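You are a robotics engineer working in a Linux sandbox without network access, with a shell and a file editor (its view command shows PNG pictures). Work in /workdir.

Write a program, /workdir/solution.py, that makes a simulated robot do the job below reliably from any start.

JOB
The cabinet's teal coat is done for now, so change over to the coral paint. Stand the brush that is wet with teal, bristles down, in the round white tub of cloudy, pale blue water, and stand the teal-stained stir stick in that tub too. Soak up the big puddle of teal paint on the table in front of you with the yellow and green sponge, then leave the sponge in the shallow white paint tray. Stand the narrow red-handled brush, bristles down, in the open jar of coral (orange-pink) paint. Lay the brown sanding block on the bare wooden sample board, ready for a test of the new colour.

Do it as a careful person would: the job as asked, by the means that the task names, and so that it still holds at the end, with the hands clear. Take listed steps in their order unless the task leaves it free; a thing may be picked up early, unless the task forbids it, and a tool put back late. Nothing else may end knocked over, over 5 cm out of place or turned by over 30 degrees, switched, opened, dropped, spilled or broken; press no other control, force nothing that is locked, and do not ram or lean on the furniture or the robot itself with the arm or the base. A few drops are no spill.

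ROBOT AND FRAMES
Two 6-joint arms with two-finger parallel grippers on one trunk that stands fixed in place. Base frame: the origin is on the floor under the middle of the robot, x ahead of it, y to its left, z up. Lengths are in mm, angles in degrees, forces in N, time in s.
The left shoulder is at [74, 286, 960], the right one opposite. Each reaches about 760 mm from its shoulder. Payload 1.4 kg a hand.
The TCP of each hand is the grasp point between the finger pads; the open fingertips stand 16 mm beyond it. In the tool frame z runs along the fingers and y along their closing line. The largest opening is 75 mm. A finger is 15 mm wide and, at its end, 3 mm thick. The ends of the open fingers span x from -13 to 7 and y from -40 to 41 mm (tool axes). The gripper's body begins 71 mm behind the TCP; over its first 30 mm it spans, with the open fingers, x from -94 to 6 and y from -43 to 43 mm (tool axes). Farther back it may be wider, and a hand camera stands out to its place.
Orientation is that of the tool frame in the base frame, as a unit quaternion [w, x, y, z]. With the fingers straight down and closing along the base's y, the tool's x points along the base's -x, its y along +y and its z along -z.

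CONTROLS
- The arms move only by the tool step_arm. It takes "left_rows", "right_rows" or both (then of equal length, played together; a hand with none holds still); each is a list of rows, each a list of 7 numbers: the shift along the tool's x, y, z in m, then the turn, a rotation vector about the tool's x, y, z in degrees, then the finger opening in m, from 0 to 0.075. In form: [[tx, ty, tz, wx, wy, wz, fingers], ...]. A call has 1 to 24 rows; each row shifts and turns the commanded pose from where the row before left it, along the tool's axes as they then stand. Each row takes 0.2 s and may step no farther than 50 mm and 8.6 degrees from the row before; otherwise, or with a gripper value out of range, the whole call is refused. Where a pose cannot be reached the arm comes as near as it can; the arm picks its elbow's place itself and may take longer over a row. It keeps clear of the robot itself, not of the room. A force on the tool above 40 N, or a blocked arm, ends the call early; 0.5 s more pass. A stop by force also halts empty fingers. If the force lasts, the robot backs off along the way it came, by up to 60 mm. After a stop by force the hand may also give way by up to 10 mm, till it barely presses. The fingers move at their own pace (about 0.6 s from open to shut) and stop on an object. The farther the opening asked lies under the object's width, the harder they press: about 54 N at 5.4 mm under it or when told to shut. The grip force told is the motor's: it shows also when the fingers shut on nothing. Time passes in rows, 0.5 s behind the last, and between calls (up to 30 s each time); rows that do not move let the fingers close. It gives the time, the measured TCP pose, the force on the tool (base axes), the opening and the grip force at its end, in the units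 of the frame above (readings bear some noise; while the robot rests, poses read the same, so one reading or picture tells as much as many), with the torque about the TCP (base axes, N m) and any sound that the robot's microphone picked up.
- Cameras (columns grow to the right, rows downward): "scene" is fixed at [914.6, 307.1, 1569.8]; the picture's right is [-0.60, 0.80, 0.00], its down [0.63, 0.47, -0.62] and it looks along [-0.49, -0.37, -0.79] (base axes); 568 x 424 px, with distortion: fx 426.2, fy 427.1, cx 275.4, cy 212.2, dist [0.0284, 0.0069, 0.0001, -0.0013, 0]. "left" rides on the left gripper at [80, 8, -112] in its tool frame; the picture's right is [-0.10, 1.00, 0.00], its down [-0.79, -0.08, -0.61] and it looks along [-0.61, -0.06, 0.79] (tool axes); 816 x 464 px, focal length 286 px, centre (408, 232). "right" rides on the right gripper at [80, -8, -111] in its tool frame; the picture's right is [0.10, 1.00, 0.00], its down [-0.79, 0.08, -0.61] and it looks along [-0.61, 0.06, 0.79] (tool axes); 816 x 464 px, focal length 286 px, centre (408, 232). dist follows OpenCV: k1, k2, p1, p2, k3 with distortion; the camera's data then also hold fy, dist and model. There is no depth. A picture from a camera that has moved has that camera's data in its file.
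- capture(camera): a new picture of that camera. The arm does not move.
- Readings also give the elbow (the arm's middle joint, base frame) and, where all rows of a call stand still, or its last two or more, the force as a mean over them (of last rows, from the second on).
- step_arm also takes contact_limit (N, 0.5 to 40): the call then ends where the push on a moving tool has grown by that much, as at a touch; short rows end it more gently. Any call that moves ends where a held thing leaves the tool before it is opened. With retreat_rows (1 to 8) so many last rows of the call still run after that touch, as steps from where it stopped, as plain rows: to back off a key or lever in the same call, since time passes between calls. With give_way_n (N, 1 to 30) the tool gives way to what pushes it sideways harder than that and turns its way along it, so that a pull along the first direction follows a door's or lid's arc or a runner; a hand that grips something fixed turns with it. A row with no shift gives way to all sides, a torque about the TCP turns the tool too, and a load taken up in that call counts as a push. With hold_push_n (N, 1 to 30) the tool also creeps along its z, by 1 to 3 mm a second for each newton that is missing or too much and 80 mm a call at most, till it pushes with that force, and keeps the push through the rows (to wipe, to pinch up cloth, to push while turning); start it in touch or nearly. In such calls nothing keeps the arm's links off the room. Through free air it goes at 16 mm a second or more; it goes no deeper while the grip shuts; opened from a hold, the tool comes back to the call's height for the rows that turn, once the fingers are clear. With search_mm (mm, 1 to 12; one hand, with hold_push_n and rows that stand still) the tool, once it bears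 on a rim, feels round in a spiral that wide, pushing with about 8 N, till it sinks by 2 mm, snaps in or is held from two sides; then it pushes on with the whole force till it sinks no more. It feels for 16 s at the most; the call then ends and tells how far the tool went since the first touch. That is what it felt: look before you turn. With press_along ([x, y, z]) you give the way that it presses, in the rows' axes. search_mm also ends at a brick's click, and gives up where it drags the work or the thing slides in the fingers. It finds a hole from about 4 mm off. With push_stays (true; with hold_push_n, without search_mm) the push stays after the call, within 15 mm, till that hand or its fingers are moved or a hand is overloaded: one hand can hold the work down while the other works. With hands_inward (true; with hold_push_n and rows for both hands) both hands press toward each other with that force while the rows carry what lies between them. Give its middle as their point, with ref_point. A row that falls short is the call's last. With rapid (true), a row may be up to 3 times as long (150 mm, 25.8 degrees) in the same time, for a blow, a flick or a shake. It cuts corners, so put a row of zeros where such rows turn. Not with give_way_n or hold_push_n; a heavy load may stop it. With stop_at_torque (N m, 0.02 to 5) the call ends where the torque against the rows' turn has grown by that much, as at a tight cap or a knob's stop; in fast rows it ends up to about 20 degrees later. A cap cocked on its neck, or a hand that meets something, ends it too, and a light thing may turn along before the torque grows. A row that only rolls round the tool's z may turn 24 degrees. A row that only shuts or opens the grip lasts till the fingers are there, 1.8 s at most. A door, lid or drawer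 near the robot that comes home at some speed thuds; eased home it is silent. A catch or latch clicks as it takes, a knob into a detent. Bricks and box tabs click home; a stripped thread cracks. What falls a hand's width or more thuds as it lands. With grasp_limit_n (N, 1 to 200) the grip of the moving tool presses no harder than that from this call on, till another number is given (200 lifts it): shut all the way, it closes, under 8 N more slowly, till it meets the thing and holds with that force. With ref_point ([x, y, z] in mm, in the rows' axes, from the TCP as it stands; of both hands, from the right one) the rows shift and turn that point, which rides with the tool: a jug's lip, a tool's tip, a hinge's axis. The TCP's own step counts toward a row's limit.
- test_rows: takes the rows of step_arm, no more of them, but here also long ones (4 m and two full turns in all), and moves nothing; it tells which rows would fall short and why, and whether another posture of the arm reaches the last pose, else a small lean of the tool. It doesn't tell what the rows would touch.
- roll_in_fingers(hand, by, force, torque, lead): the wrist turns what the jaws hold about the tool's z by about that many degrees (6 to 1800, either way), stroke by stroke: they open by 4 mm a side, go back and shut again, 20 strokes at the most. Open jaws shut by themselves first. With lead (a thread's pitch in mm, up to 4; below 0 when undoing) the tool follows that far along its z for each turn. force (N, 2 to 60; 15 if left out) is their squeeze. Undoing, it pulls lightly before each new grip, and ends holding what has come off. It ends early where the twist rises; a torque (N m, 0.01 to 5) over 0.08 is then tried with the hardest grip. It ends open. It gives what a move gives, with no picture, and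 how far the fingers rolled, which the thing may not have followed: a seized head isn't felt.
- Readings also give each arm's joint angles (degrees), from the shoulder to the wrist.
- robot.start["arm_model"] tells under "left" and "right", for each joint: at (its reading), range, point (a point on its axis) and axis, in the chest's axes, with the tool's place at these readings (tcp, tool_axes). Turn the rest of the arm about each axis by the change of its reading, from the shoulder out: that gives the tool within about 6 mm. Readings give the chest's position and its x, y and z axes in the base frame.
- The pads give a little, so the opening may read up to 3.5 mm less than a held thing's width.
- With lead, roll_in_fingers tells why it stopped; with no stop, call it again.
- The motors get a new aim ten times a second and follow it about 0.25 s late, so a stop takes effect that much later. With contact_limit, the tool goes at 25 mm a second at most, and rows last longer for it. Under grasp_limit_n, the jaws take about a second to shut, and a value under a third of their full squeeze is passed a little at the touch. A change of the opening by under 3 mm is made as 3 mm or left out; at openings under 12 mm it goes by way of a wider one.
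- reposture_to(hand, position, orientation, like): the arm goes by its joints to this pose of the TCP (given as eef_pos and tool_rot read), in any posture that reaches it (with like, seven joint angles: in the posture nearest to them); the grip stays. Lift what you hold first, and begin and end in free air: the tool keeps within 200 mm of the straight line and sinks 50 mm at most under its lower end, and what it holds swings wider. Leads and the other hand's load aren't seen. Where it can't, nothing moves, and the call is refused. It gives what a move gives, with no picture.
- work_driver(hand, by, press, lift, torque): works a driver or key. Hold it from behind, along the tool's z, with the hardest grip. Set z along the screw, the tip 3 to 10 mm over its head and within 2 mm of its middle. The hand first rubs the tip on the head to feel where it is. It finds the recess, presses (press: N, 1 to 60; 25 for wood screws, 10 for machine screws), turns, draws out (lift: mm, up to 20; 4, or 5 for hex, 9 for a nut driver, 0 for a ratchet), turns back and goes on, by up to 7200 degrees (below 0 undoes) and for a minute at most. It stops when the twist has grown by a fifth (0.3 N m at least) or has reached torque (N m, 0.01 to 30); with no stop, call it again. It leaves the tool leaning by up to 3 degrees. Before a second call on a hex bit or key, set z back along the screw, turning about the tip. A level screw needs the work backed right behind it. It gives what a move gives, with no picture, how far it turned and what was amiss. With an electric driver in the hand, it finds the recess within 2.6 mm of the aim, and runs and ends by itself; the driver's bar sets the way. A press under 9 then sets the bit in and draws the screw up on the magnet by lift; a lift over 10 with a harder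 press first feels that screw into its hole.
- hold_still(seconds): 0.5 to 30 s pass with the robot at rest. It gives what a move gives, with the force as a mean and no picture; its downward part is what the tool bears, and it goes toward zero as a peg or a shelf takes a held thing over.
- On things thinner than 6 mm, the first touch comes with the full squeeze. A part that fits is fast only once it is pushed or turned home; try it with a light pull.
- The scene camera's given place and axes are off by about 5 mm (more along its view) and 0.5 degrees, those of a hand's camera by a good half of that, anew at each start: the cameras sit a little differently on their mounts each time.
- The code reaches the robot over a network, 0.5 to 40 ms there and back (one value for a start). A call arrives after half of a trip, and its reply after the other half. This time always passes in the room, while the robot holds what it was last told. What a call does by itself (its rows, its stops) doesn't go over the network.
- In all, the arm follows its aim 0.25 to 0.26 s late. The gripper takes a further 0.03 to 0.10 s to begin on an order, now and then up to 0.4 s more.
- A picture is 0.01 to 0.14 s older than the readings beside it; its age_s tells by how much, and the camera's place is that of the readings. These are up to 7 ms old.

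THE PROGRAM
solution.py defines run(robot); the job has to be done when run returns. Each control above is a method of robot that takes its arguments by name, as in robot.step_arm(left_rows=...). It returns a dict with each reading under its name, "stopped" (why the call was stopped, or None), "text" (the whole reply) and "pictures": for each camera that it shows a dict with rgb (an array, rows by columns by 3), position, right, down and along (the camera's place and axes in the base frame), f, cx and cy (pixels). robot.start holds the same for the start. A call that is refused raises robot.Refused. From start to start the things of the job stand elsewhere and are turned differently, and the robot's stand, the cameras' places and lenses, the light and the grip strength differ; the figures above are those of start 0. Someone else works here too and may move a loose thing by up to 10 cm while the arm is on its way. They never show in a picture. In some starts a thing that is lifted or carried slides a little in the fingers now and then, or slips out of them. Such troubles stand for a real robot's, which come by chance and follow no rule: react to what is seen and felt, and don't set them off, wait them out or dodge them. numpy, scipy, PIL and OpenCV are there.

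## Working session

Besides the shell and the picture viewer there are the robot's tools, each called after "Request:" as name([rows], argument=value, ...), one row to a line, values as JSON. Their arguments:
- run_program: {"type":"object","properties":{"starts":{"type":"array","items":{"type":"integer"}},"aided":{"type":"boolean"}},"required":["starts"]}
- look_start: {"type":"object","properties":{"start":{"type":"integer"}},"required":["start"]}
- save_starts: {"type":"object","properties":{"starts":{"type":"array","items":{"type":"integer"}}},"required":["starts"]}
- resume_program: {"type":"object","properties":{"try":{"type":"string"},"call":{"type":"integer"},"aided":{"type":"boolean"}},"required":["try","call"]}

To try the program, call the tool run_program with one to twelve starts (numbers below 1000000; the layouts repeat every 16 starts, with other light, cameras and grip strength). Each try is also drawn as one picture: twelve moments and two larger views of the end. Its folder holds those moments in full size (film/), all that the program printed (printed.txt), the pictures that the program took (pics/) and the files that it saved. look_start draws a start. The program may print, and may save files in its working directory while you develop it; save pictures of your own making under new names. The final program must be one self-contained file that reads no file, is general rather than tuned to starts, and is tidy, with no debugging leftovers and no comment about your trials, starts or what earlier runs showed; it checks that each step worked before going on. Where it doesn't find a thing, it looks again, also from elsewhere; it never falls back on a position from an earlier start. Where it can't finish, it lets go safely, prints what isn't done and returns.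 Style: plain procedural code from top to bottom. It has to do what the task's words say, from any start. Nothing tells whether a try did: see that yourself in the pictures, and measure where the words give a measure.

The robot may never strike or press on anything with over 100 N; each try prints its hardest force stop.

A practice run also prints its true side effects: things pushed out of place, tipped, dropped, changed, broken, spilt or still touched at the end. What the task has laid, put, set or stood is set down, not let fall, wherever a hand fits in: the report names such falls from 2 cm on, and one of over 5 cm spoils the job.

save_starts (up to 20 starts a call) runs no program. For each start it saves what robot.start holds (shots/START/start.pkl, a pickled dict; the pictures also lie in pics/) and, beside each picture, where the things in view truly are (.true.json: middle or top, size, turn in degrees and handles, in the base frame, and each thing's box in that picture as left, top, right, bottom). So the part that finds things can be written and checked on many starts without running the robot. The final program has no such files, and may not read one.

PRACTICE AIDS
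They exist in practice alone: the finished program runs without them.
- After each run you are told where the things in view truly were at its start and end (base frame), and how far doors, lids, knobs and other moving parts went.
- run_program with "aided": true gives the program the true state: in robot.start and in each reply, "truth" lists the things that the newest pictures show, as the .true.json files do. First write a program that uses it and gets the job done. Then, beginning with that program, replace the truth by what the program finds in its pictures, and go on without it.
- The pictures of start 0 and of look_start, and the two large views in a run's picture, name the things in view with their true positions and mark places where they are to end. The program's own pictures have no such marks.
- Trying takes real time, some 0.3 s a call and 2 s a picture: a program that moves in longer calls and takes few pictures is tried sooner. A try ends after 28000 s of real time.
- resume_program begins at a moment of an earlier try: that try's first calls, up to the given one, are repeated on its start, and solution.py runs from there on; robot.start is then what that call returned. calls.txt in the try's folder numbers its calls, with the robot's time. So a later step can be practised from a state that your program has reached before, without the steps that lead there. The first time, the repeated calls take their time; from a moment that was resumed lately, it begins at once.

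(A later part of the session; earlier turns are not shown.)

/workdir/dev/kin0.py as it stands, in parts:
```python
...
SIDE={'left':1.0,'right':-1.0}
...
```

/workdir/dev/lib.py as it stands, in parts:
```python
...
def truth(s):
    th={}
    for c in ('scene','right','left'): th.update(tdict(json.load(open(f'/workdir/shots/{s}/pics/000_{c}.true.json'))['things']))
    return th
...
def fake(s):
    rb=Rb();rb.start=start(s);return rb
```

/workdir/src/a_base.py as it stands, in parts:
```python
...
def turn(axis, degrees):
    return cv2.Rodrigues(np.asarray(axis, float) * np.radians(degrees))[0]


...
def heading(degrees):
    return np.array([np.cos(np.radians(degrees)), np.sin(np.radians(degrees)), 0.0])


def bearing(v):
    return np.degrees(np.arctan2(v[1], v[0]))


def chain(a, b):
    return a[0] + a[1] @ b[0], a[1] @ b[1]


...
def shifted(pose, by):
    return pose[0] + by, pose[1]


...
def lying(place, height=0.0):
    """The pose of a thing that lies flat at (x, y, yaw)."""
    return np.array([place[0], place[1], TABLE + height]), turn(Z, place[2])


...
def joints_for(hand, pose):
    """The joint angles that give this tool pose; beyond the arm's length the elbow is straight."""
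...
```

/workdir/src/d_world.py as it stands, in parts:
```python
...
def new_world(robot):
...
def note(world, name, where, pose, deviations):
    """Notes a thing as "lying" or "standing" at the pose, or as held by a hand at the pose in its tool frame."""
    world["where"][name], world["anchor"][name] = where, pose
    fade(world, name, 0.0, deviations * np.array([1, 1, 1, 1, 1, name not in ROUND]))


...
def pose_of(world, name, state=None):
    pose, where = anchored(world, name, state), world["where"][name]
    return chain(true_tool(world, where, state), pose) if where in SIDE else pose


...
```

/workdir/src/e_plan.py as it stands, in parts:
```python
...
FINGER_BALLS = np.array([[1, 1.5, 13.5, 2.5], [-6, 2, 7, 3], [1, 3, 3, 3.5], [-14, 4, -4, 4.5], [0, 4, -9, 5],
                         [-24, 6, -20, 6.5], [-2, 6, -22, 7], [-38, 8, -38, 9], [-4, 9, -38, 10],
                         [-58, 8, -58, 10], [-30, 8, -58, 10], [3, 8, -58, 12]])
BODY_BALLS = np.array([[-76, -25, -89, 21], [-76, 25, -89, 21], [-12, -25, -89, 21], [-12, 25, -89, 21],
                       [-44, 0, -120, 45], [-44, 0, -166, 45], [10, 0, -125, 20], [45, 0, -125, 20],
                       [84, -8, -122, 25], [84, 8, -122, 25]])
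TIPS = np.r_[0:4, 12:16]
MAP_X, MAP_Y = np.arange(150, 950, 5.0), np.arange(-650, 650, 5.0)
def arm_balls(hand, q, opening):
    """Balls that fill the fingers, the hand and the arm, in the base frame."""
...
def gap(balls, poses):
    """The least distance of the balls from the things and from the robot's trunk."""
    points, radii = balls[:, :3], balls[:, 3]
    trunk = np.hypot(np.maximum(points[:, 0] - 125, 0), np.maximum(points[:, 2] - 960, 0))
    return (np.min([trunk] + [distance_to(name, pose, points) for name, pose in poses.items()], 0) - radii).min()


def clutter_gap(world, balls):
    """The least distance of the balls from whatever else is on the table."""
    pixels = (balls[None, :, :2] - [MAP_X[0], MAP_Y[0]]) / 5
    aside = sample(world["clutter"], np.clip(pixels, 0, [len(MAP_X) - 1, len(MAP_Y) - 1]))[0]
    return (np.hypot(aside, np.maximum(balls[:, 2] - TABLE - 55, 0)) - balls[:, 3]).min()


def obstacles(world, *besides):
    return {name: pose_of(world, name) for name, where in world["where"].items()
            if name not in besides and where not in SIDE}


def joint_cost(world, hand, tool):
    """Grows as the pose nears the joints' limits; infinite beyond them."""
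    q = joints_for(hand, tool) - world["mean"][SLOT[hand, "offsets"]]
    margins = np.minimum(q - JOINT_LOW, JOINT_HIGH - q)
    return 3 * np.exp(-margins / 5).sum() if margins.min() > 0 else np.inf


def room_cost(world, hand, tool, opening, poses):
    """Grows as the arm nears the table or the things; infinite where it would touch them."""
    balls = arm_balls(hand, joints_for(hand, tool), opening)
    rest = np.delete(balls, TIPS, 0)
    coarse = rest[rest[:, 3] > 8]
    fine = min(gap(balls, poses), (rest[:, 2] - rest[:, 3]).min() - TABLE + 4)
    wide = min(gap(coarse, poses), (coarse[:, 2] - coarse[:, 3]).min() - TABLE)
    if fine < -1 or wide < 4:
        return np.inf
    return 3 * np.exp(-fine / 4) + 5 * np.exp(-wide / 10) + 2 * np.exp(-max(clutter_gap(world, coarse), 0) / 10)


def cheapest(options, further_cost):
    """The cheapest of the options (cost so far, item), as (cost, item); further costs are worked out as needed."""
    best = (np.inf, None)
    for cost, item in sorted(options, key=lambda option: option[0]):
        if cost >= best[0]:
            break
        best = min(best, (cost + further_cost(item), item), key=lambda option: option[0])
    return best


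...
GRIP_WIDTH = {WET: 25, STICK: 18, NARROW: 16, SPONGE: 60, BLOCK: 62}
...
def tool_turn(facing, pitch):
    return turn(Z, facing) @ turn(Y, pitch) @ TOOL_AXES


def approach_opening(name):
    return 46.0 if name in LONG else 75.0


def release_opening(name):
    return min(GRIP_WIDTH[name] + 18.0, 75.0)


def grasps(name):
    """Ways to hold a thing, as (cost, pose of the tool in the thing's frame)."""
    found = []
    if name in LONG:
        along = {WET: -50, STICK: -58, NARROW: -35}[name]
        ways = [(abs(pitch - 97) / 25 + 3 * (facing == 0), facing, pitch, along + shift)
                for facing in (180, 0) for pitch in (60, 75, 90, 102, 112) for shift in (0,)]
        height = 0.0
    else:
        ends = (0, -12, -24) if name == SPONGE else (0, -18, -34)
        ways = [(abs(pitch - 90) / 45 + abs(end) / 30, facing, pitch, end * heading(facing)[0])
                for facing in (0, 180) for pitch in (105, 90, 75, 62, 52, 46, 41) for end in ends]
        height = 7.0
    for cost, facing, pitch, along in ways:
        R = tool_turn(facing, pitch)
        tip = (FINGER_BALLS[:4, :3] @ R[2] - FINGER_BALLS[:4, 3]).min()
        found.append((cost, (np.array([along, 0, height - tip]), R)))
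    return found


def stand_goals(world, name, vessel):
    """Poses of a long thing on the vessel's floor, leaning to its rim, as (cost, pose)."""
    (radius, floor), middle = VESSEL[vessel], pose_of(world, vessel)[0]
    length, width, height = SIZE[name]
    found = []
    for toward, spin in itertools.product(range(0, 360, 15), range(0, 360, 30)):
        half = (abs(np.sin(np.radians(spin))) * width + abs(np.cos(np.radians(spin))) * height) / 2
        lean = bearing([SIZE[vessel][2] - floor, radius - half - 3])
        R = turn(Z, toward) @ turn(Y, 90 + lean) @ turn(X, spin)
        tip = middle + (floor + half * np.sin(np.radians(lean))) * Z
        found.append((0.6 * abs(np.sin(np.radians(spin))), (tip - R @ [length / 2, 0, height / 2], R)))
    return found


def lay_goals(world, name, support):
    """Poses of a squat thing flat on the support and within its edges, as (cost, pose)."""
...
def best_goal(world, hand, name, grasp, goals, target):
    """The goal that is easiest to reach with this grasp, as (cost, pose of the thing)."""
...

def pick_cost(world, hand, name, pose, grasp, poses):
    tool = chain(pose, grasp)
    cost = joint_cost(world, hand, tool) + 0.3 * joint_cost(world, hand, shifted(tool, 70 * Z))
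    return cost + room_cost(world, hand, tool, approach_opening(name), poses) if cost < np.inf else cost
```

View /workdir/dev/v.png

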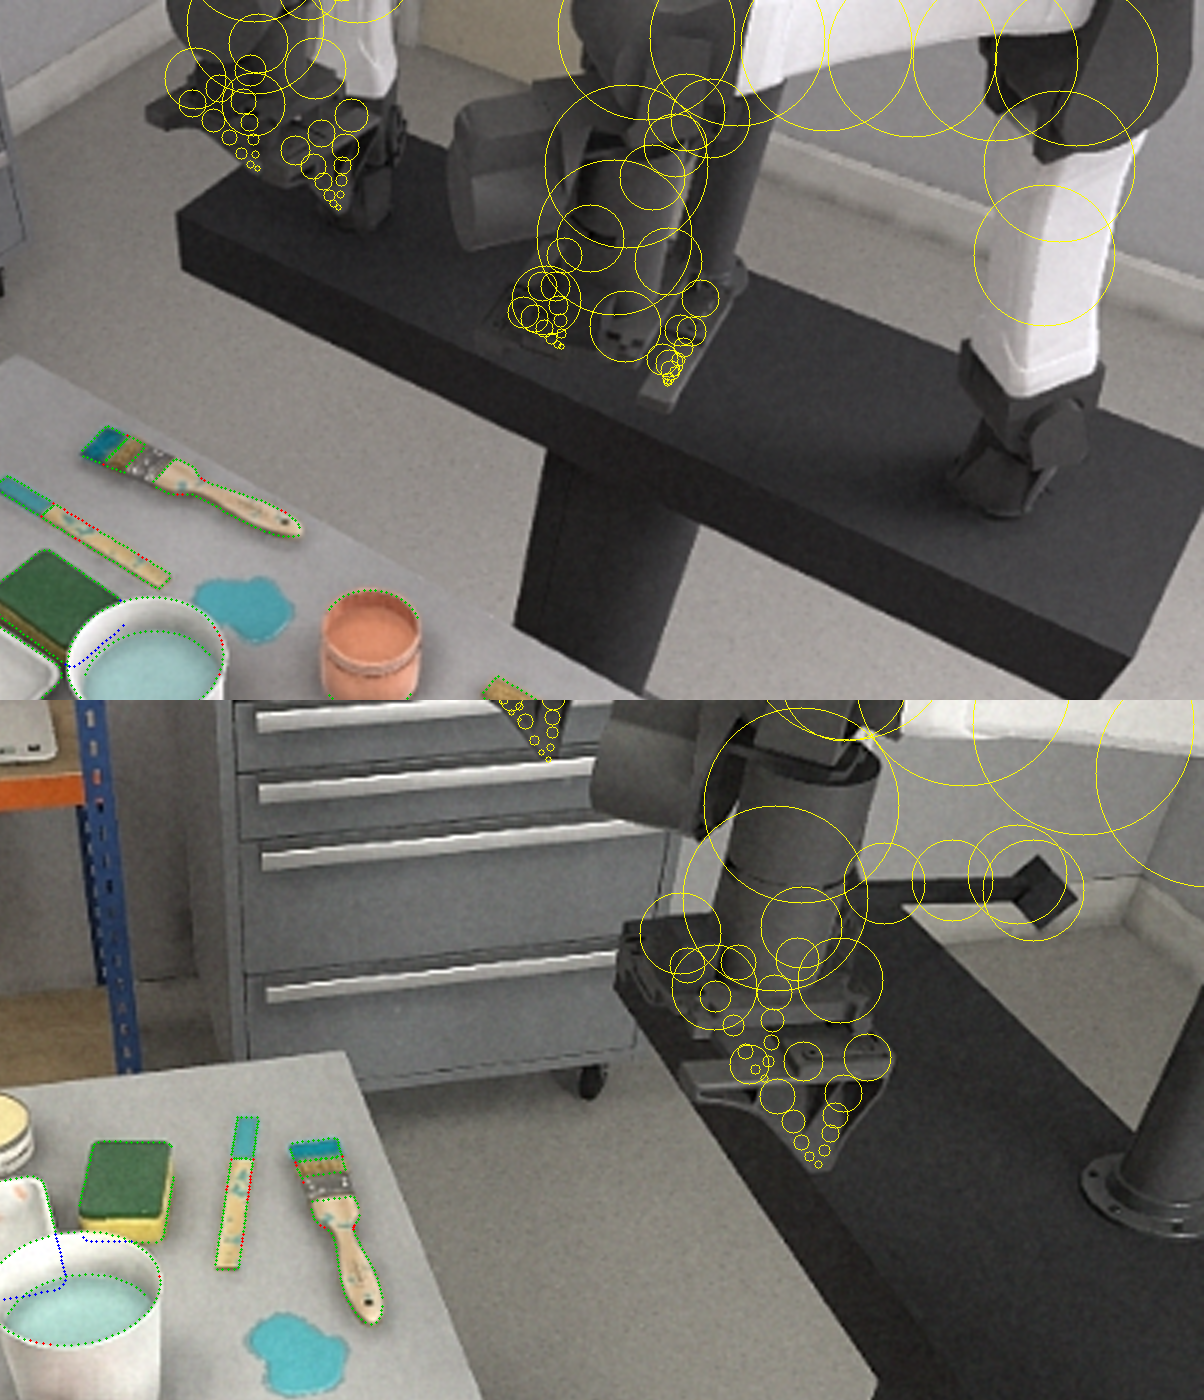

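```bash
cd /workdir; python - <<'E'
p='src/e_plan.py';s=open(p).read()
s=s.replace('''[-58, 8, -58, 10], [-30, 8, -58, 10], [3, 8, -58, 12]])''','''[-82, 8, -62, 9], [-58, 8, -58, 10], [-30, 8, -58, 10], [3, 8, -58, 12], [4, 21, -55, 9]])''')
s=s.replace('''[84, -8, -122, 25], [84, 8, -122, 25]])''','''[88, -6, -120, 23], [88, 6, -120, 23]])''')
s=s.replace("TIPS = np.r_[0:4, 12:16]","TIPS = np.r_[0:4, 14:18]")
s+='''

def plan_direct(world, name, goals, target, hands):
    """The best hand and grasp to take a thing from where it lies to one of the goals, as (cost, (hand, grasp))."""
    pose, poses = pose_of(world, name), obstacles(world, name)
    options = [(cost + pick_cost(world, hand, name, pose, grasp, poses), (hand, grasp))
               for hand in hands for cost, grasp in grasps(name)]
    return cheapest(options, lambda way: best_goal(world, way[0], name, way[1], goals, target)[0])
'''
open(p,'w').write(s)
E
cat > dev/t_plan.py <<'E'
exec(open('/workdir/dev/lib.py').read())
for s in range(int(sys.argv[1]),int(sys.argv[2])):
    rb=fake(s);T=truth(s);w=new_world(rb);w['clutter']=np.full((len(MAP_Y),len(MAP_X)),99,np.float32)
    for n in THINGS: note(w,n,'lying',lying(T[n]),ON_TABLE)
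    for n,t in ((WET,TUB),(STICK,TUB),(SPONGE,TRAY),(NARROW,JAR),(BLOCK,BOARD)):
        t0=time.time();goals=stand_goals(w,n,t) if n in LONG else lay_goals(w,n,t)
        c,way=plan_direct(w,n,goals,t,SIDE)
        if way is None: print(s,n,'NONE');del w['where'][n];continue
        h,g=way;c2,goal=best_goal(w,h,n,g,goals,t);tool=chain(goal,g)
        print(s,n.ljust(13),h[0],'%.1f (%.1f)'%(c,c2),'g x%d face%d pitch%d'%(g[0][0],-np.sign(g[1][0,0]),np.degrees(np.arctan2(-g[1][2,2],g[1][0,2]*-np.sign(g[1][0,0])))),'pick',joints_for(h,chain(pose_of(w,n),g)).round(),'put',joints_for(h,tool).round(),'lean %d'%bearing(-goal[1][:,0]) if n in LONG else '','%.1fs'%(time.time()-t0))
        note(w,n,'standing' if n in LONG else 'lying',goal,ON_TABLE)
E
export OMP_NUM_THREADS=1; (python dev/t_plan.py 0 8 > dev/a.txt 2>&1 &) ; python dev/t_plan.py 8 16 >dev/b.txt; sleep 5; cat dev/a.txt dev/b.txt
```

```text
0 teal brush    r 0.4 (0.1) g x-50 face-1 pitch102 pick [ 30.  34.  38.  23. -11. -66.] put [19. 38.  1. -3. -4.  3.] lean 14 0.1s
0 stir stick    r 1.6 (0.4) g x-58 face-1 pitch102 pick [ 16.  46.  13.  34. -12. -74.] put [ 19.  32.  15.  -8.  29. -36.] lean 90 0.1s
0 sponge        r 4.0 (0.9) g x24 face-1 pitch75 pick [  0.  54.  -9.  45.  15. -87.] put [  1.  71. -45.  49.  -0.   1.]  0.1s
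0 red brush     l 0.6 (0.0) g x-35 face-1 pitch102 pick [ -4.  34.  40.  16. -12. -95.] put [-44.  29.  22. -17.  -1.   1.] lean -45 0.1s
0 sanding block l 2.7 (1.7) g x0 face-1 pitch52 pick [-15.  45.  12.  29. -38.  84.] put [ -4.  79. -57.  39. -25.  37.]  0.7s
1 teal brush    r 0.8 (0.4) g x-50 face-1 pitch102 pick [ 29.  48.  10.  38. -10. -60.] put [ 22.  57. -28.   1. -16.  20.] lean -30 0.1s
1 stir stick NONE
1 sponge        r 2.0 (1.0) g x0 face-1 pitch52 pick [ 16.  59. -16.  43. -38.  82.] put [  5.  68. -31.  15.  -4.   5.]  0.1s
1 red brush     l 0.4 (0.0) g x-35 face-1 pitch102 pick [ 18.  49.   6.  39. -11. -65.] put [-28.  32.  17. -15.  -2.   1.] lean -30 0.1s
1 sanding block l 2.0 (1.0) g x0 face1 pitch52 pick [  2.  54.  -6.  44. -38.  93.] put [-15.  76. -50.  27.   8. -10.]  0.6s
2 teal brush    r 0.9 (0.5) g x-50 face-1 pitch102 pick [ 26.  55.  -5.  46. -11. -64.] put [ 17.  56.  11. -73.  14.  11.] lean -120 0.1s
2 stir stick    r 1.0 (0.7) g x-58 face-1 pitch102 pick [-22.  60. -16.  48.  12.  77.] put [ 31.  56.  11. -67.  -3. -20.] lean 150 0.2s
2 sponge        r 3.2 (1.2) g x12 face-1 pitch46 pick [ 13.  51.   7.  -9. -19.  21.] put [  3.  80. -52.  18.   1.  -1.]  0.1s
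2 red brush     l 1.5 (0.5) g x-35 face-1 pitch75 pick [-17.  63. -26.  38.   3. -11.] put [-21.  48.  14. -51. -53.   9.] lean -75 0.1s
2 sanding block l 9.0 (4.5) g x34 face-1 pitch41 pick [-10.  63. -20.  45.  49. -87.] put [-10.  80. -53.  15.  13. -12.]  0.7s
3 teal brush    r 0.7 (0.3) g x-50 face-1 pitch102 pick [ 29.  48.  10.  38. -10. -60.] put [ 20.  52. -19.  -3. -14.  19.] lean -30 0.1s
3 stir stick    r 0.8 (0.4) g x-58 face-1 pitch102 pick [-16.  50.   5.  37.  12.  80.] put [ 23.  55. -25.   4.  13. -23.] lean 75 0.1s
3 sponge        r 2.0 (1.0) g x0 face-1 pitch52 pick [  0.  57. -11.  39.  38. -81.] put [  6.  69. -33.  16.  -4.   5.]  0.1s
3 red brush     l 0.9 (0.3) g x-35 face-1 pitch102 pick [ 12.  39.  28.  24. -12. -84.] put [-15.  56. -22.  -7.  -3.  -9.] lean 14 0.1s
3 sanding block l 1.4 (0.7) g x0 face-1 pitch62 pick [ -5.  46.   7.  33. -28.  82.] put [ -4.  65. -33.  29.   1.  -1.]  0.5s
4 teal brush    r 0.8 (0.4) g x-50 face-1 pitch102 pick [ 35.  52.   0.  44. -10. -54.] put [ 24.  61.   0. -66.   6.  10.] lean -120 0.1s
4 stir stick NONE
4 sponge        r 2.0 (1.0) g x0 face-1 pitch52 pick [  6.  54.  -4.  24.  35. -62.] put [ 13.  76. -47.  24.  -8.  10.]  0.1s
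4 red brush     l 0.5 (0.0) g x-35 face-1 pitch102 pick [  3.  43.  20.  28. -12. -83.] put [-23.  36.  10. -12.  -6.   4.] lean -30 0.1s
4 sanding block l 2.0 (0.9) g x0 face1 pitch52 pick [  4.  60. -18.  54. -38. 100.] put [  4.  78. -56.  33. -17.  23.]  0.6s
5 teal brush    r 0.7 (0.3) g x-50 face-1 pitch102 pick [ 26.  55.  -5.  46. -11. -64.] put [ 17.  54. -22.  -2. -11.  17.] lean -30 0.1s
5 stir stick    r 1.5 (0.6) g x-58 face-1 pitch90 pick [ 10.  65. -30.  54.   0. -66.] put [ 28.  54.  -3. -39. -15. -18.] lean 75 0.2s
5 sponge NONE
5 red brush     l 0.9 (0.5) g x-35 face-1 pitch90 pick [ -8.  43.  14.  32.   0. -83.] put [-23.  60. -20. -25.   6. -11.] lean 14 0.1s
5 sanding block l 3.9 (1.3) g x-34 face1 pitch46 pick [-22.  44.  24. -20.  15. -16.] put [-10.  78. -51.  20.   7.  -7.]  0.4s
6 teal brush    r 0.9 (0.5) g x-50 face-1 pitch102 pick [ 37.  52.   1.  44. -10. -55.] put [ 31.  57.  10. -72. -17. -11.] lean 165 0.1s
6 stir stick    r 1.2 (0.7) g x-58 face-1 pitch102 pick [ 15.  48.   9.  35. -12. -80.] put [  8.  71. -37. -19.  41.  14.] lean -45 0.2s
6 sponge        r 2.2 (1.0) g x0 face-1 pitch52 pick [ 20.  67. -33.  61. -38.  99.] put [ 11.  71. -38.  20.  -7.   9.]  0.1s
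6 red brush     l 0.4 (0.0) g x-35 face-1 pitch102 pick [ 25.  47.  12.  36. -11. -66.] put [-26.  29.  22. -17.  -3.   2.] lean -30 0.1s
6 sanding block l 1.7 (0.8) g x0 face1 pitch52 pick [  8.  45.  13.  20. -36.  69.] put [ -2.  74. -47.  32.  23. -33.]  0.5s
7 teal brush    r 0.7 (0.3) g x-50 face-1 pitch102 pick [ 30.  38.  30.  25. -12. -77.] put [ 18.  50. -15.  -5. -13.  18.] lean -30 0.1s
7 stir stick    r 5.1 (1.2) g x-58 face1 pitch75 pick [-21.  40.  21.  17.   8. -32.] put [  3.  67. -22.  14.  74.  98.] lean 180 0.1s
7 sponge        r 2.1 (1.2) g x0 face-1 pitch52 pick [  6.  42.  24. -12. -11.  15.] put [  6.  69. -33.  16.  -4.   5.]  0.1s
7 red brush     l 1.0 (0.6) g x-35 face-1 pitch90 pick [ -4.  55.  -9.  44.   0. -15.] put [-16.  69. -29. -31.   0. -14.] lean 44 0.1s
7 sanding block l 1.7 (0.7) g x0 face1 pitch52 pick [-13.  48.   7.  17. -34.  60.] put [  1.  69. -36.  22. -16.  22.]  0.4s
8 teal brush    r 0.7 (0.3) g x-50 face-1 pitch102 pick [-20.  41.  24.  29.  11.  72.] put [ 20.  49. -14.  -6. -14.  19.] lean -30 0.1s
8 stir stick    r 2.1 (0.4) g x-58 face-1 pitch102 pick [ 20.  58. -10.  47. -11. -69.] put [ 24.  52. -19.   1.  13. -23.] lean 75 0.1s
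8 sponge        r 2.0 (1.0) g x0 face-1 pitch52 pick [  4.  45.  18. -10.   4.  -5.] put [  6.  69. -33.  16.  -4.   5.]  0.1s
8 red brush     l 2.0 (0.0) g x-35 face-1 pitch102 pick [  9.  43.  20.  30. -12. -77.] put [-33.  26.  27. -19.   3.  -2.] lean -30 0.1s
8 sanding block l 2.5 (1.0) g x0 face-1 pitch46 pick [  1.  40.  32. -24. -16.  17.] put [-14.  80. -56.  24.  16. -18.]  0.5s
9 teal brush    r 0.7 (0.3) g x-50 face-1 pitch102 pick [ 38.  48.  10.  38. -10. -59.] put [ 26.  47. -10.  -8.  13. -18.] lean 75 0.1s
9 stir stick    r 0.8 (0.4) g x-58 face-1 pitch102 pick [ 24.  61. -18.  52. -11. -65.] put [ 22.  49. -15.  -1. -14.  24.] lean -30 0.1s
9 sponge        r 2.0 (1.0) g x0 face-1 pitch52 pick [ 12.  56. -10.  32. -37.  72.] put [  8.  71. -38.  19.  -3.   4.]  0.1s
9 red brush     l 2.1 (0.6) g x-35 face-1 pitch75 pick [ -8.  37.  26.  29.  15. -98.] put [ -9.  63.  -9. -53. -49.  -8.] lean -30 0.1s
9 sanding block l 1.7 (0.8) g x0 face-1 pitch52 pick [  3.  42.  21.   3. -30.  48.] put [ -5.  72. -43.  24.  10. -13.]  0.4s
10 teal brush    r 0.8 (0.5) g x-50 face-1 pitch102 pick [ 26.  55.  -5.  46. -11. -64.] put [ 29.  60.   3. -68. -30. -13.] lean 150 0.1s
10 stir stick NONE
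10 sponge        r 2.9 (1.2) g x24 face-1 pitch52 pick [ 1. 48. 12. -7.  7. -8.] put [  6.  79. -53.  27.  -4.   5.]  0.1s
10 red brush     l 0.8 (0.4) g x-35 face-1 pitch90 pick [-38.  53.  -6.  42.  -0.  62.] put [-19.  66. -31. -19. -11.  -6.] lean 0 0.1s
10 sanding block l 4.7 (2.0) g x34 face-1 pitch46 pick [  3.  41.  32. -27.  -0.   0.] put [ -4.  76. -47.  17.  -6.   6.]  0.5s
11 teal brush    r 0.4 (0.1) g x-50 face-1 pitch102 pick [ 26.  38.  30.  27. -11. -64.] put [ 16.  49. -17.   5.  -1.   0.] lean 14 0.1s
11 stir stick    r 0.7 (0.4) g x-58 face-1 pitch102 pick [-23.  49.   6.  40.  11.  61.] put [ 15.  41.  -1.   0.  32. -39.] lean 90 0.1s
11 sponge        r 2.5 (1.5) g x0 face-1 pitch62 pick [  5.  49.   1.  33. -27.  76.] put [  1.  63. -25.  24.  -1.   1.]  0.1s
11 red brush     l 0.4 (0.0) g x-35 face-1 pitch90 pick [-44.  52.  -2.  41.  -0.  21.] put [-41.  41.  11. -29.  24. -10.] lean -14 0.1s
11 sanding block l 1.5 (0.8) g x0 face1 pitch62 pick [-12.  48.   3.  37. -28.  86.] put [ -9.  73. -49.  49.  22. -50.]  0.5s
12 teal brush    r 0.7 (0.3) g x-50 face-1 pitch102 pick [ 33.  42.  23.  32. -10. -56.] put [ 17.  47.  -9.  -8. -12.  17.] lean -30 0.1s
12 stir stick    r 0.8 (0.4) g x-58 face-1 pitch102 pick [ 19.  40.  26.  25. -12. -85.] put [ 21.  49. -14.  -1.  15. -25.] lean 75 0.1s
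12 sponge        r 3.5 (1.0) g x0 face1 pitch62 pick [  0.  54.  -9.  45.  28. -90.] put [  5.  66. -31.  27.   1.  -3.]  0.1s
12 red brush     l 0.6 (0.0) g x-35 face-1 pitch90 pick [-17.  32.  38.  21.   0. -92.] put [-25.  29.  32. -36. -32.  14.] lean -59 0.1s
12 sanding block l 2.4 (1.0) g x0 face-1 pitch52 pick [ -0.  50.   3.  48. -37. 107.] put [-14.  74. -47.  41.  31. -50.]  0.6s
13 teal brush    r 0.8 (0.5) g x-50 face-1 pitch102 pick [ 28.  49.   7.  40. -10. -57.] put [ 11.  61.   2. -68.  34.  13.] lean -105 0.1s
13 stir stick NONE
13 sponge        r 2.4 (1.4) g x0 face-1 pitch62 pick [ -1.  56. -13.  43.  28. -82.] put [  5.  79. -59.  43. -10.  19.]  0.1s
13 red brush     l 0.4 (0.0) g x-35 face-1 pitch102 pick [ 22.  49.   6.  39. -11. -67.] put [-32.  36.  11. -12. -11.   7.] lean -45 0.1s
13 sanding block l 1.7 (0.8) g x0 face1 pitch52 pick [-15.  41.  24.  -4. -25.  37.] put [ -7.  74. -46.  25.  11. -14.]  0.3s
14 teal brush    r 0.9 (0.6) g x-50 face-1 pitch102 pick [ 26.  57. -10.  51.  -9. -46.] put [ 13.  60. -11. -45.  45. -18.] lean 180 0.1s
14 stir stick NONE
14 sponge        r 3.8 (1.0) g x0 face1 pitch52 pick [ -3.  69. -36.  59.  38. -94.] put [  6.  69. -33.  16.  -4.   5.]  0.1s
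14 red brush     l 1.0 (0.4) g x-35 face-1 pitch90 pick [-24.  47.   7.  36.  -0.  51.] put [-32.  53.  -6. -30. -26.  17.] lean -90 0.1s
14 sanding block l 3.1 (1.5) g x0 face1 pitch46 pick [  1.  53.  -2.  33. -44.  82.] put [ -9.  79. -54.  28.  26. -30.]  0.7s
15 teal brush    r 0.7 (0.3) g x-50 face-1 pitch102 pick [ 35.  52.   0.  44. -10. -54.] put [ 26.  50. -15.  -6.  13. -18.] lean 75 0.1s
15 stir stick    r 5.9 (0.6) g x-58 face-1 pitch90 pick [ 22.  56. -11.  45.   0. -68.] put [ 12.  58. -11. -32.  34.  13.] lean -14 0.1s
15 sponge        r 1.9 (0.8) g x0 face-1 pitch52 pick [  3.  60. -17.  42.  38. -81.] put [  9.  72. -39.  19.  -4.   5.]  0.1s
15 red brush     l 0.4 (0.0) g x-35 face-1 pitch102 pick [ 23.  45.  15.  37.  -9. -51.] put [-31.  27.  25. -19.   1.  -1.] lean -30 0.1s
15 sanding block l 1.7 (0.8) g x0 face1 pitch52 pick [-23.  31.  48. -24.  14. -19.] put [  3.  72. -44.  40. -32.  52.]  0.4s
```

```bash
cd /workdir; python - <<'E'
p='src/e_plan.py';s=open(p).read()
a=s.index("def room_cost");b=s.index("def cheapest")
s=s[:a]+'''def room_cost(world, hand, tool, opening, poses):
    """Grows as the arm nears the table or the things; infinite where it would touch them.

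    The flanks of the fingers may brush the sponge."""
    balls = arm_balls(hand, joints_for(hand, tool), opening)
    rest = np.delete(balls, TIPS, 0)
    coarse = balls[2 * len(FINGER_BALLS):]
    firm = {name: pose for name, pose in poses.items() if name != SPONGE}
    fine = min(gap(balls[TIPS], poses) + 2, gap(rest, firm), gap(rest, poses) + 9,
               (rest[:, 2] - rest[:, 3]).min() - TABLE + 4)
    wide = min(gap(coarse, poses), (coarse[:, 2] - coarse[:, 3]).min() - TABLE)
    if fine < 0 or wide < 4:
        return np.inf
    return 4 * np.exp(-fine / 4) + 5 * np.exp(-wide / 10) + 2 * np.exp(-max(clutter_gap(world, coarse), 0) / 10)


'''+s[b:]
a=s.index("def approach_opening");b=s.index("def stand_goals")
s=s[:a]+'''def release_opening(name):
    return min(GRIP_WIDTH[name] + 18.0, 75.0)


def grasps(name):
    """Ways to hold a thing, as (cost, pose of the tool in the thing's frame)."""
    if name in LONG:
        usual = {WET: -50, STICK: -58, NARROW: -35}[name]
        ways = [(abs(pitch - 97) / 25 + 4 * (facing == 0) + abs(shift) / 20 + abs(roll) / 3, facing, pitch, roll, usual + shift)
                for facing in (180, 0) for pitch in (50, 62, 75, 90, 102, 112) for shift in (0, 15, -15, -30)
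                for roll in (0, 5, -5)]
    else:
        ends = (0, 12, 24, -12) if name == SPONGE else (0, 18, 34, -18)
        ways = [(abs(pitch - 90) / 45 + abs(end) / 30 + abs(roll) / 4, facing, pitch, roll, -end * heading(facing)[0])
                for facing in (0, 180) for pitch in (105, 90, 75, 62, 52, 46, 41) for end in ends
                for roll in (0, 9, -9, 16, -16)]
    found = []
    for cost, facing, pitch, roll, along in ways:
        R = turn(X, roll) @ tool_turn(facing, pitch)
        tip = (FINGER_BALLS[:4, :3] @ R[2] - FINGER_BALLS[:4, 3]).min() - GRIP_WIDTH[name] / 2 * abs(R[2, 1])
        height = (0 if name in LONG else 7 - abs(roll) / 4) - tip
        found.append((cost, (np.array([along, (height - SIZE[name][2] / 2) * R[2, 1] / -R[1, 1], height]), R)))
    return found


def squared(grasp):
    """The grasp once the fingers have turned the thing square to their faces."""
    closing = grasp[1][:, 1] * np.sign(grasp[1][1, 1])
    return grasp[0] * [1, 0, 1], turn(X, -bearing(closing[1:])) @ grasp[1]


'''+s[b:]
a=s.index("def pick_cost")
s=s[:a]+'''def best_entry(world, hand, name, tool, poses):
    """The best opening with which to come down round a thing, as (cost, opening)."""
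    cost = joint_cost(world, hand, tool)
    if cost < np.inf:
        cost += 0.3 * joint_cost(world, hand, shifted(tool, 70 * Z))
    spare = ((0, 26), (0.7, 16), (1.5, 10)) if name in LONG else ((0, 15),)
    options = [(cost + extra, min(GRIP_WIDTH[name] + more, 75.0)) for extra, more in spare]
    return cheapest(options, lambda opening: room_cost(world, hand, tool, opening, poses))


def plan_direct(world, name, goals, target):
    """The best hand and grasp to take a thing from where it lies to one of the goals, as (cost, (hand, grasp))."""
    pose, poses = pose_of(world, name), obstacles(world, name)
    options = [(cost + best_entry(world, hand, name, chain(pose, grasp), poses)[0], (hand, grasp))
               for hand in SIDE for cost, grasp in grasps(name)]
    return cheapest(options, lambda way: best_goal(world, way[0], name, squared(way[1]), goals, target)[0])
'''
open(p,'w').write(s)
p='dev/t_plan.py';s=open(p).read()
s=s.replace("goals,t,SIDE)","goals,t)").replace("best_goal(w,h,n,g,goals,t);tool=chain(goal,g)","best_goal(w,h,n,squared(g),goals,t);tool=chain(goal,squared(g))").replace("'pick',","'roll%d op%d pick'%(np.degrees(np.arcsin(g[1][2,1])),best_entry(w,h,n,chain(pose_of(w,n),g),obstacles(w,n))[1]),")
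open(p,'w').write(s)
E
export OMP_NUM_THREADS=1; (python dev/t_plan.py 0 8 > dev/a.txt 2>&1 &) ; python dev/t_plan.py 8 16 >dev/b.txt; sleep 15; cat dev/a.txt dev/b.txt | grep -v "teal br\|red br"
```

```text
0 stir stick    r 0.7 (0.2) g x-58 face-1 pitch102 roll0 op44 pick [ 16.  46.  13.  34. -12. -74.] put [ 15.  47. -17.  29.  42. -47.] lean 75 0.3s
0 sponge        r 3.3 (0.8) g x0 face-1 pitch62 roll0 op75 pick [ -2.  54.  -9.  44.  28. -89.] put [  1.  63. -25.  24.  -1.   1.]  0.3s
0 sanding block l 2.6 (1.6) g x0 face-1 pitch52 roll0 op75 pick [-15.  45.  12.  29. -38.  84.] put [ -4.  79. -57.  39. -25.  37.]  1.6s
1 stir stick    r 5.2 (0.6) g x-43 face-1 pitch90 roll0 op28 pick [ 14.  52.  -3.  41.   0. -76.] put [ 29.  55.  -1. -43.  -1. -20.] lean 90 0.7s
1 sponge        r 1.8 (0.8) g x0 face-1 pitch52 roll0 op75 pick [ 16.  59. -16.  43. -38.  82.] put [  5.  68. -31.  15.  -4.   5.]  0.3s
1 sanding block l 1.9 (0.9) g x0 face1 pitch52 roll0 op75 pick [  2.  54.  -6.  44. -38.  93.] put [-15.  76. -50.  27.   8. -10.]  1.1s
2 stir stick    r 1.0 (0.7) g x-58 face-1 pitch102 roll0 op44 pick [-22.  60. -16.  48.  12.  77.] put [ 31.  56.  11. -67.  -3. -20.] lean 150 0.5s
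2 sponge        r 3.2 (1.2) g x12 face-1 pitch46 roll0 op75 pick [ 13.  51.   7.  -9. -19.  21.] put [  3.  80. -52.  18.   1.  -1.]  0.2s
2 sanding block l 9.0 (4.4) g x34 face-1 pitch41 roll0 op75 pick [-10.  63. -20.  45.  49. -87.] put [-10.  80. -53.  15.  13. -12.]  3.8s
3 stir stick    r 0.6 (0.4) g x-58 face-1 pitch102 roll0 op44 pick [-16.  50.   5.  37.  12.  80.] put [ 23.  55. -25.   4.  13. -23.] lean 75 0.3s
3 sponge        r 1.8 (0.8) g x0 face-1 pitch52 roll0 op75 pick [  0.  57. -11.  39.  38. -81.] put [  6.  69. -33.  16.  -4.   5.]  0.3s
3 sanding block l 1.3 (0.6) g x0 face-1 pitch62 roll0 op75 pick [ -5.  46.   7.  33. -28.  82.] put [ -4.  65. -33.  29.   1.  -1.]  1.0s
4 stir stick    r 2.6 (0.7) g x-58 face-1 pitch102 roll0 op34 pick [ 26.  62. -20.  53. -11. -63.] put [ 31.  60.   1. -61.  12. -20.] lean 165 0.7s
4 sponge        r 1.8 (0.9) g x0 face-1 pitch52 roll0 op75 pick [  6.  54.  -4.  24.  35. -62.] put [ 13.  76. -47.  24.  -8.  10.]  0.3s
4 sanding block l 1.9 (0.8) g x0 face1 pitch52 roll0 op75 pick [  4.  60. -18.  54. -38. 100.] put [  4.  78. -56.  33. -17.  23.]  1.1s
5 stir stick    r 1.0 (0.6) g x-58 face-1 pitch90 roll0 op44 pick [ 10.  65. -30.  54.   0. -66.] put [ 28.  54.  -3. -39. -15. -18.] lean 75 0.4s
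5 sponge        r 5.4 (1.2) g x12 face-1 pitch45 roll-9 op75 pick [-11.  69. -34.  45.  44. -88.] put [  3.  81. -56.  20.   1.  -1.]  0.3s
5 sanding block l 3.8 (1.2) g x-34 face1 pitch46 roll0 op75 pick [-22.  44.  24. -20.  15. -16.] put [-10.  78. -51.  20.   7.  -7.]  1.2s
6 stir stick    r 0.9 (0.6) g x-58 face-1 pitch90 roll0 op44 pick [ 10.  45.  11.  34.   0. -85.] put [ 13.  65. -26. -27.  18.  17.] lean -30 0.4s
6 sponge        r 2.0 (0.9) g x0 face-1 pitch52 roll0 op75 pick [ 20.  67. -33.  61. -38.  99.] put [ 11.  71. -38.  20.  -7.   9.]  0.4s
6 sanding block l 1.6 (0.7) g x0 face1 pitch52 roll0 op75 pick [  8.  45.  13.  20. -36.  69.] put [ -2.  74. -47.  32.  23. -33.]  1.0s
7 stir stick    r 5.7 (0.8) g x-58 face1 pitch75 roll0 op44 pick [-21.  40.  21.  17.   8. -32.] put [  6.  64. -26.  25.  61.  98.] lean 150 0.4s
7 sponge        r 1.8 (0.8) g x0 face-1 pitch52 roll0 op75 pick [  6.  42.  24. -12. -11.  15.] put [  6.  69. -33.  16.  -4.   5.]  0.2s
7 sanding block l 1.6 (0.6) g x0 face1 pitch52 roll0 op75 pick [-13.  48.   7.  17. -34.  60.] put [  1.  69. -36.  22. -16.  22.]  0.8s
8 stir stick    r 1.2 (0.4) g x-58 face-1 pitch102 roll0 op44 pick [ 20.  58. -10.  47. -11. -69.] put [ 24.  52. -19.   1.  13. -23.] lean 75 0.5s
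8 sponge        r 1.8 (0.8) g x0 face-1 pitch52 roll0 op75 pick [  4.  45.  18. -10.   4.  -5.] put [  6.  69. -33.  16.  -4.   5.]  0.2s
8 sanding block l 2.4 (0.9) g x0 face-1 pitch46 roll0 op75 pick [  1.  40.  32. -24. -16.  17.] put [-14.  80. -56.  24.  16. -18.]  1.0s
9 stir stick    r 0.8 (0.4) g x-58 face-1 pitch102 roll0 op44 pick [ 24.  61. -18.  52. -11. -65.] put [ 22.  49. -15.  -1. -14.  24.] lean -30 0.4s
9 sponge        r 1.8 (0.9) g x0 face-1 pitch52 roll0 op75 pick [ 12.  56. -10.  32. -37.  72.] put [  8.  71. -38.  19.  -3.   4.]  0.4s
9 sanding block l 1.6 (0.6) g x0 face-1 pitch52 roll0 op75 pick [  3.  42.  21.   3. -30.  48.] put [ -5.  72. -43.  24.  10. -13.]  0.8s
10 stir stick    r 10.4 (2.6) g x-88 face1 pitch50 roll0 op44 pick [-27.  32.  51. -26.  23. -30.] put [  28.   56.  -22.   18.  -41. -111.] lean -135 1.7s
10 sponge        r 2.8 (1.0) g x24 face-1 pitch52 roll0 op75 pick [ 1. 48. 12. -7.  7. -8.] put [  6.  79. -53.  27.  -4.   5.]  0.2s
10 sanding block l 4.6 (1.9) g x34 face-1 pitch46 roll0 op75 pick [  3.  41.  32. -27.  -0.   0.] put [ -4.  76. -47.  17.  -6.   6.]  1.9s
11 stir stick    r 0.6 (0.4) g x-58 face-1 pitch102 roll0 op44 pick [-23.  49.   6.  40.  11.  61.] put [ 15.  41.  -1.   0.  32. -39.] lean 90 0.3s
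11 sponge        r 1.6 (0.8) g x0 face-1 pitch62 roll0 op75 pick [  5.  49.   1.  33. -27.  76.] put [  1.  63. -25.  24.  -1.   1.]  0.3s
11 sanding block l 1.4 (0.7) g x0 face1 pitch62 roll0 op75 pick [-12.  48.   3.  37. -28.  86.] put [ -9.  73. -49.  49.  22. -50.]  1.4s
12 stir stick    r 0.6 (0.4) g x-58 face-1 pitch102 roll0 op44 pick [ 19.  40.  26.  25. -12. -85.] put [ 21.  49. -14.  -1.  15. -25.] lean 75 0.4s
12 sponge        r 2.4 (0.5) g x0 face1 pitch62 roll0 op75 pick [  0.  54.  -9.  45.  28. -90.] put [  6.  66. -31.  28.  -4.   7.]  0.4s
12 sanding block l 2.3 (0.9) g x0 face-1 pitch52 roll0 op75 pick [ -0.  50.   3.  48. -37. 107.] put [-14.  74. -47.  41.  31. -50.]  1.2s
13 stir stick    r 2.1 (0.6) g x-73 face-1 pitch90 roll0 op44 pick [ 18.  54.  -6.  42.   0. -72.] put [ 32.  59. -16. -31.  -4. -20.] lean 90 0.6s
13 sponge        r 2.0 (0.8) g x0 face-1 pitch52 roll0 op75 pick [ -4.  57. -12.  42.  38. -85.] put [  7.  67. -29.  17. -14.  18.]  0.3s
13 sanding block l 1.6 (0.7) g x0 face1 pitch52 roll0 op75 pick [-15.  41.  24.  -4. -25.  37.] put [ -7.  74. -46.  25.  11. -14.]  0.6s
14 stir stick    r 3.6 (0.7) g x-58 face-1 pitch102 roll0 op28 pick [ 14.  59. -14.  48. -12. -74.] put [ 10.  69. -32. -24.  25.  19.] lean -59 0.8s
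14 sponge        r 3.1 (0.8) g x0 face1 pitch52 roll0 op75 pick [ -3.  69. -36.  59.  38. -94.] put [  6.  69. -33.  16.  -4.   5.]  0.3s
14 sanding block l 3.0 (1.4) g x0 face1 pitch46 roll0 op75 pick [  1.  53.  -2.  33. -44.  82.] put [ -9.  79. -54.  28.  26. -30.]  1.5s
15 stir stick    r 1.8 (0.4) g x-58 face-1 pitch102 roll0 op34 pick [ 26.  62. -20.  53. -11. -63.] put [ 23.  52. -20.   2. -14.  24.] lean -30 0.4s
15 sponge        r 1.5 (0.5) g x0 face-1 pitch52 roll0 op75 pick [  3.  60. -17.  42.  38. -81.] put [  9.  72. -39.  19.  -4.   5.]  0.3s
15 sanding block l 1.6 (0.6) g x0 face1 pitch52 roll0 op75 pick [-23.  31.  48. -24.  14. -19.] put [  3.  72. -44.  40. -32.  52.]  0.9s
```

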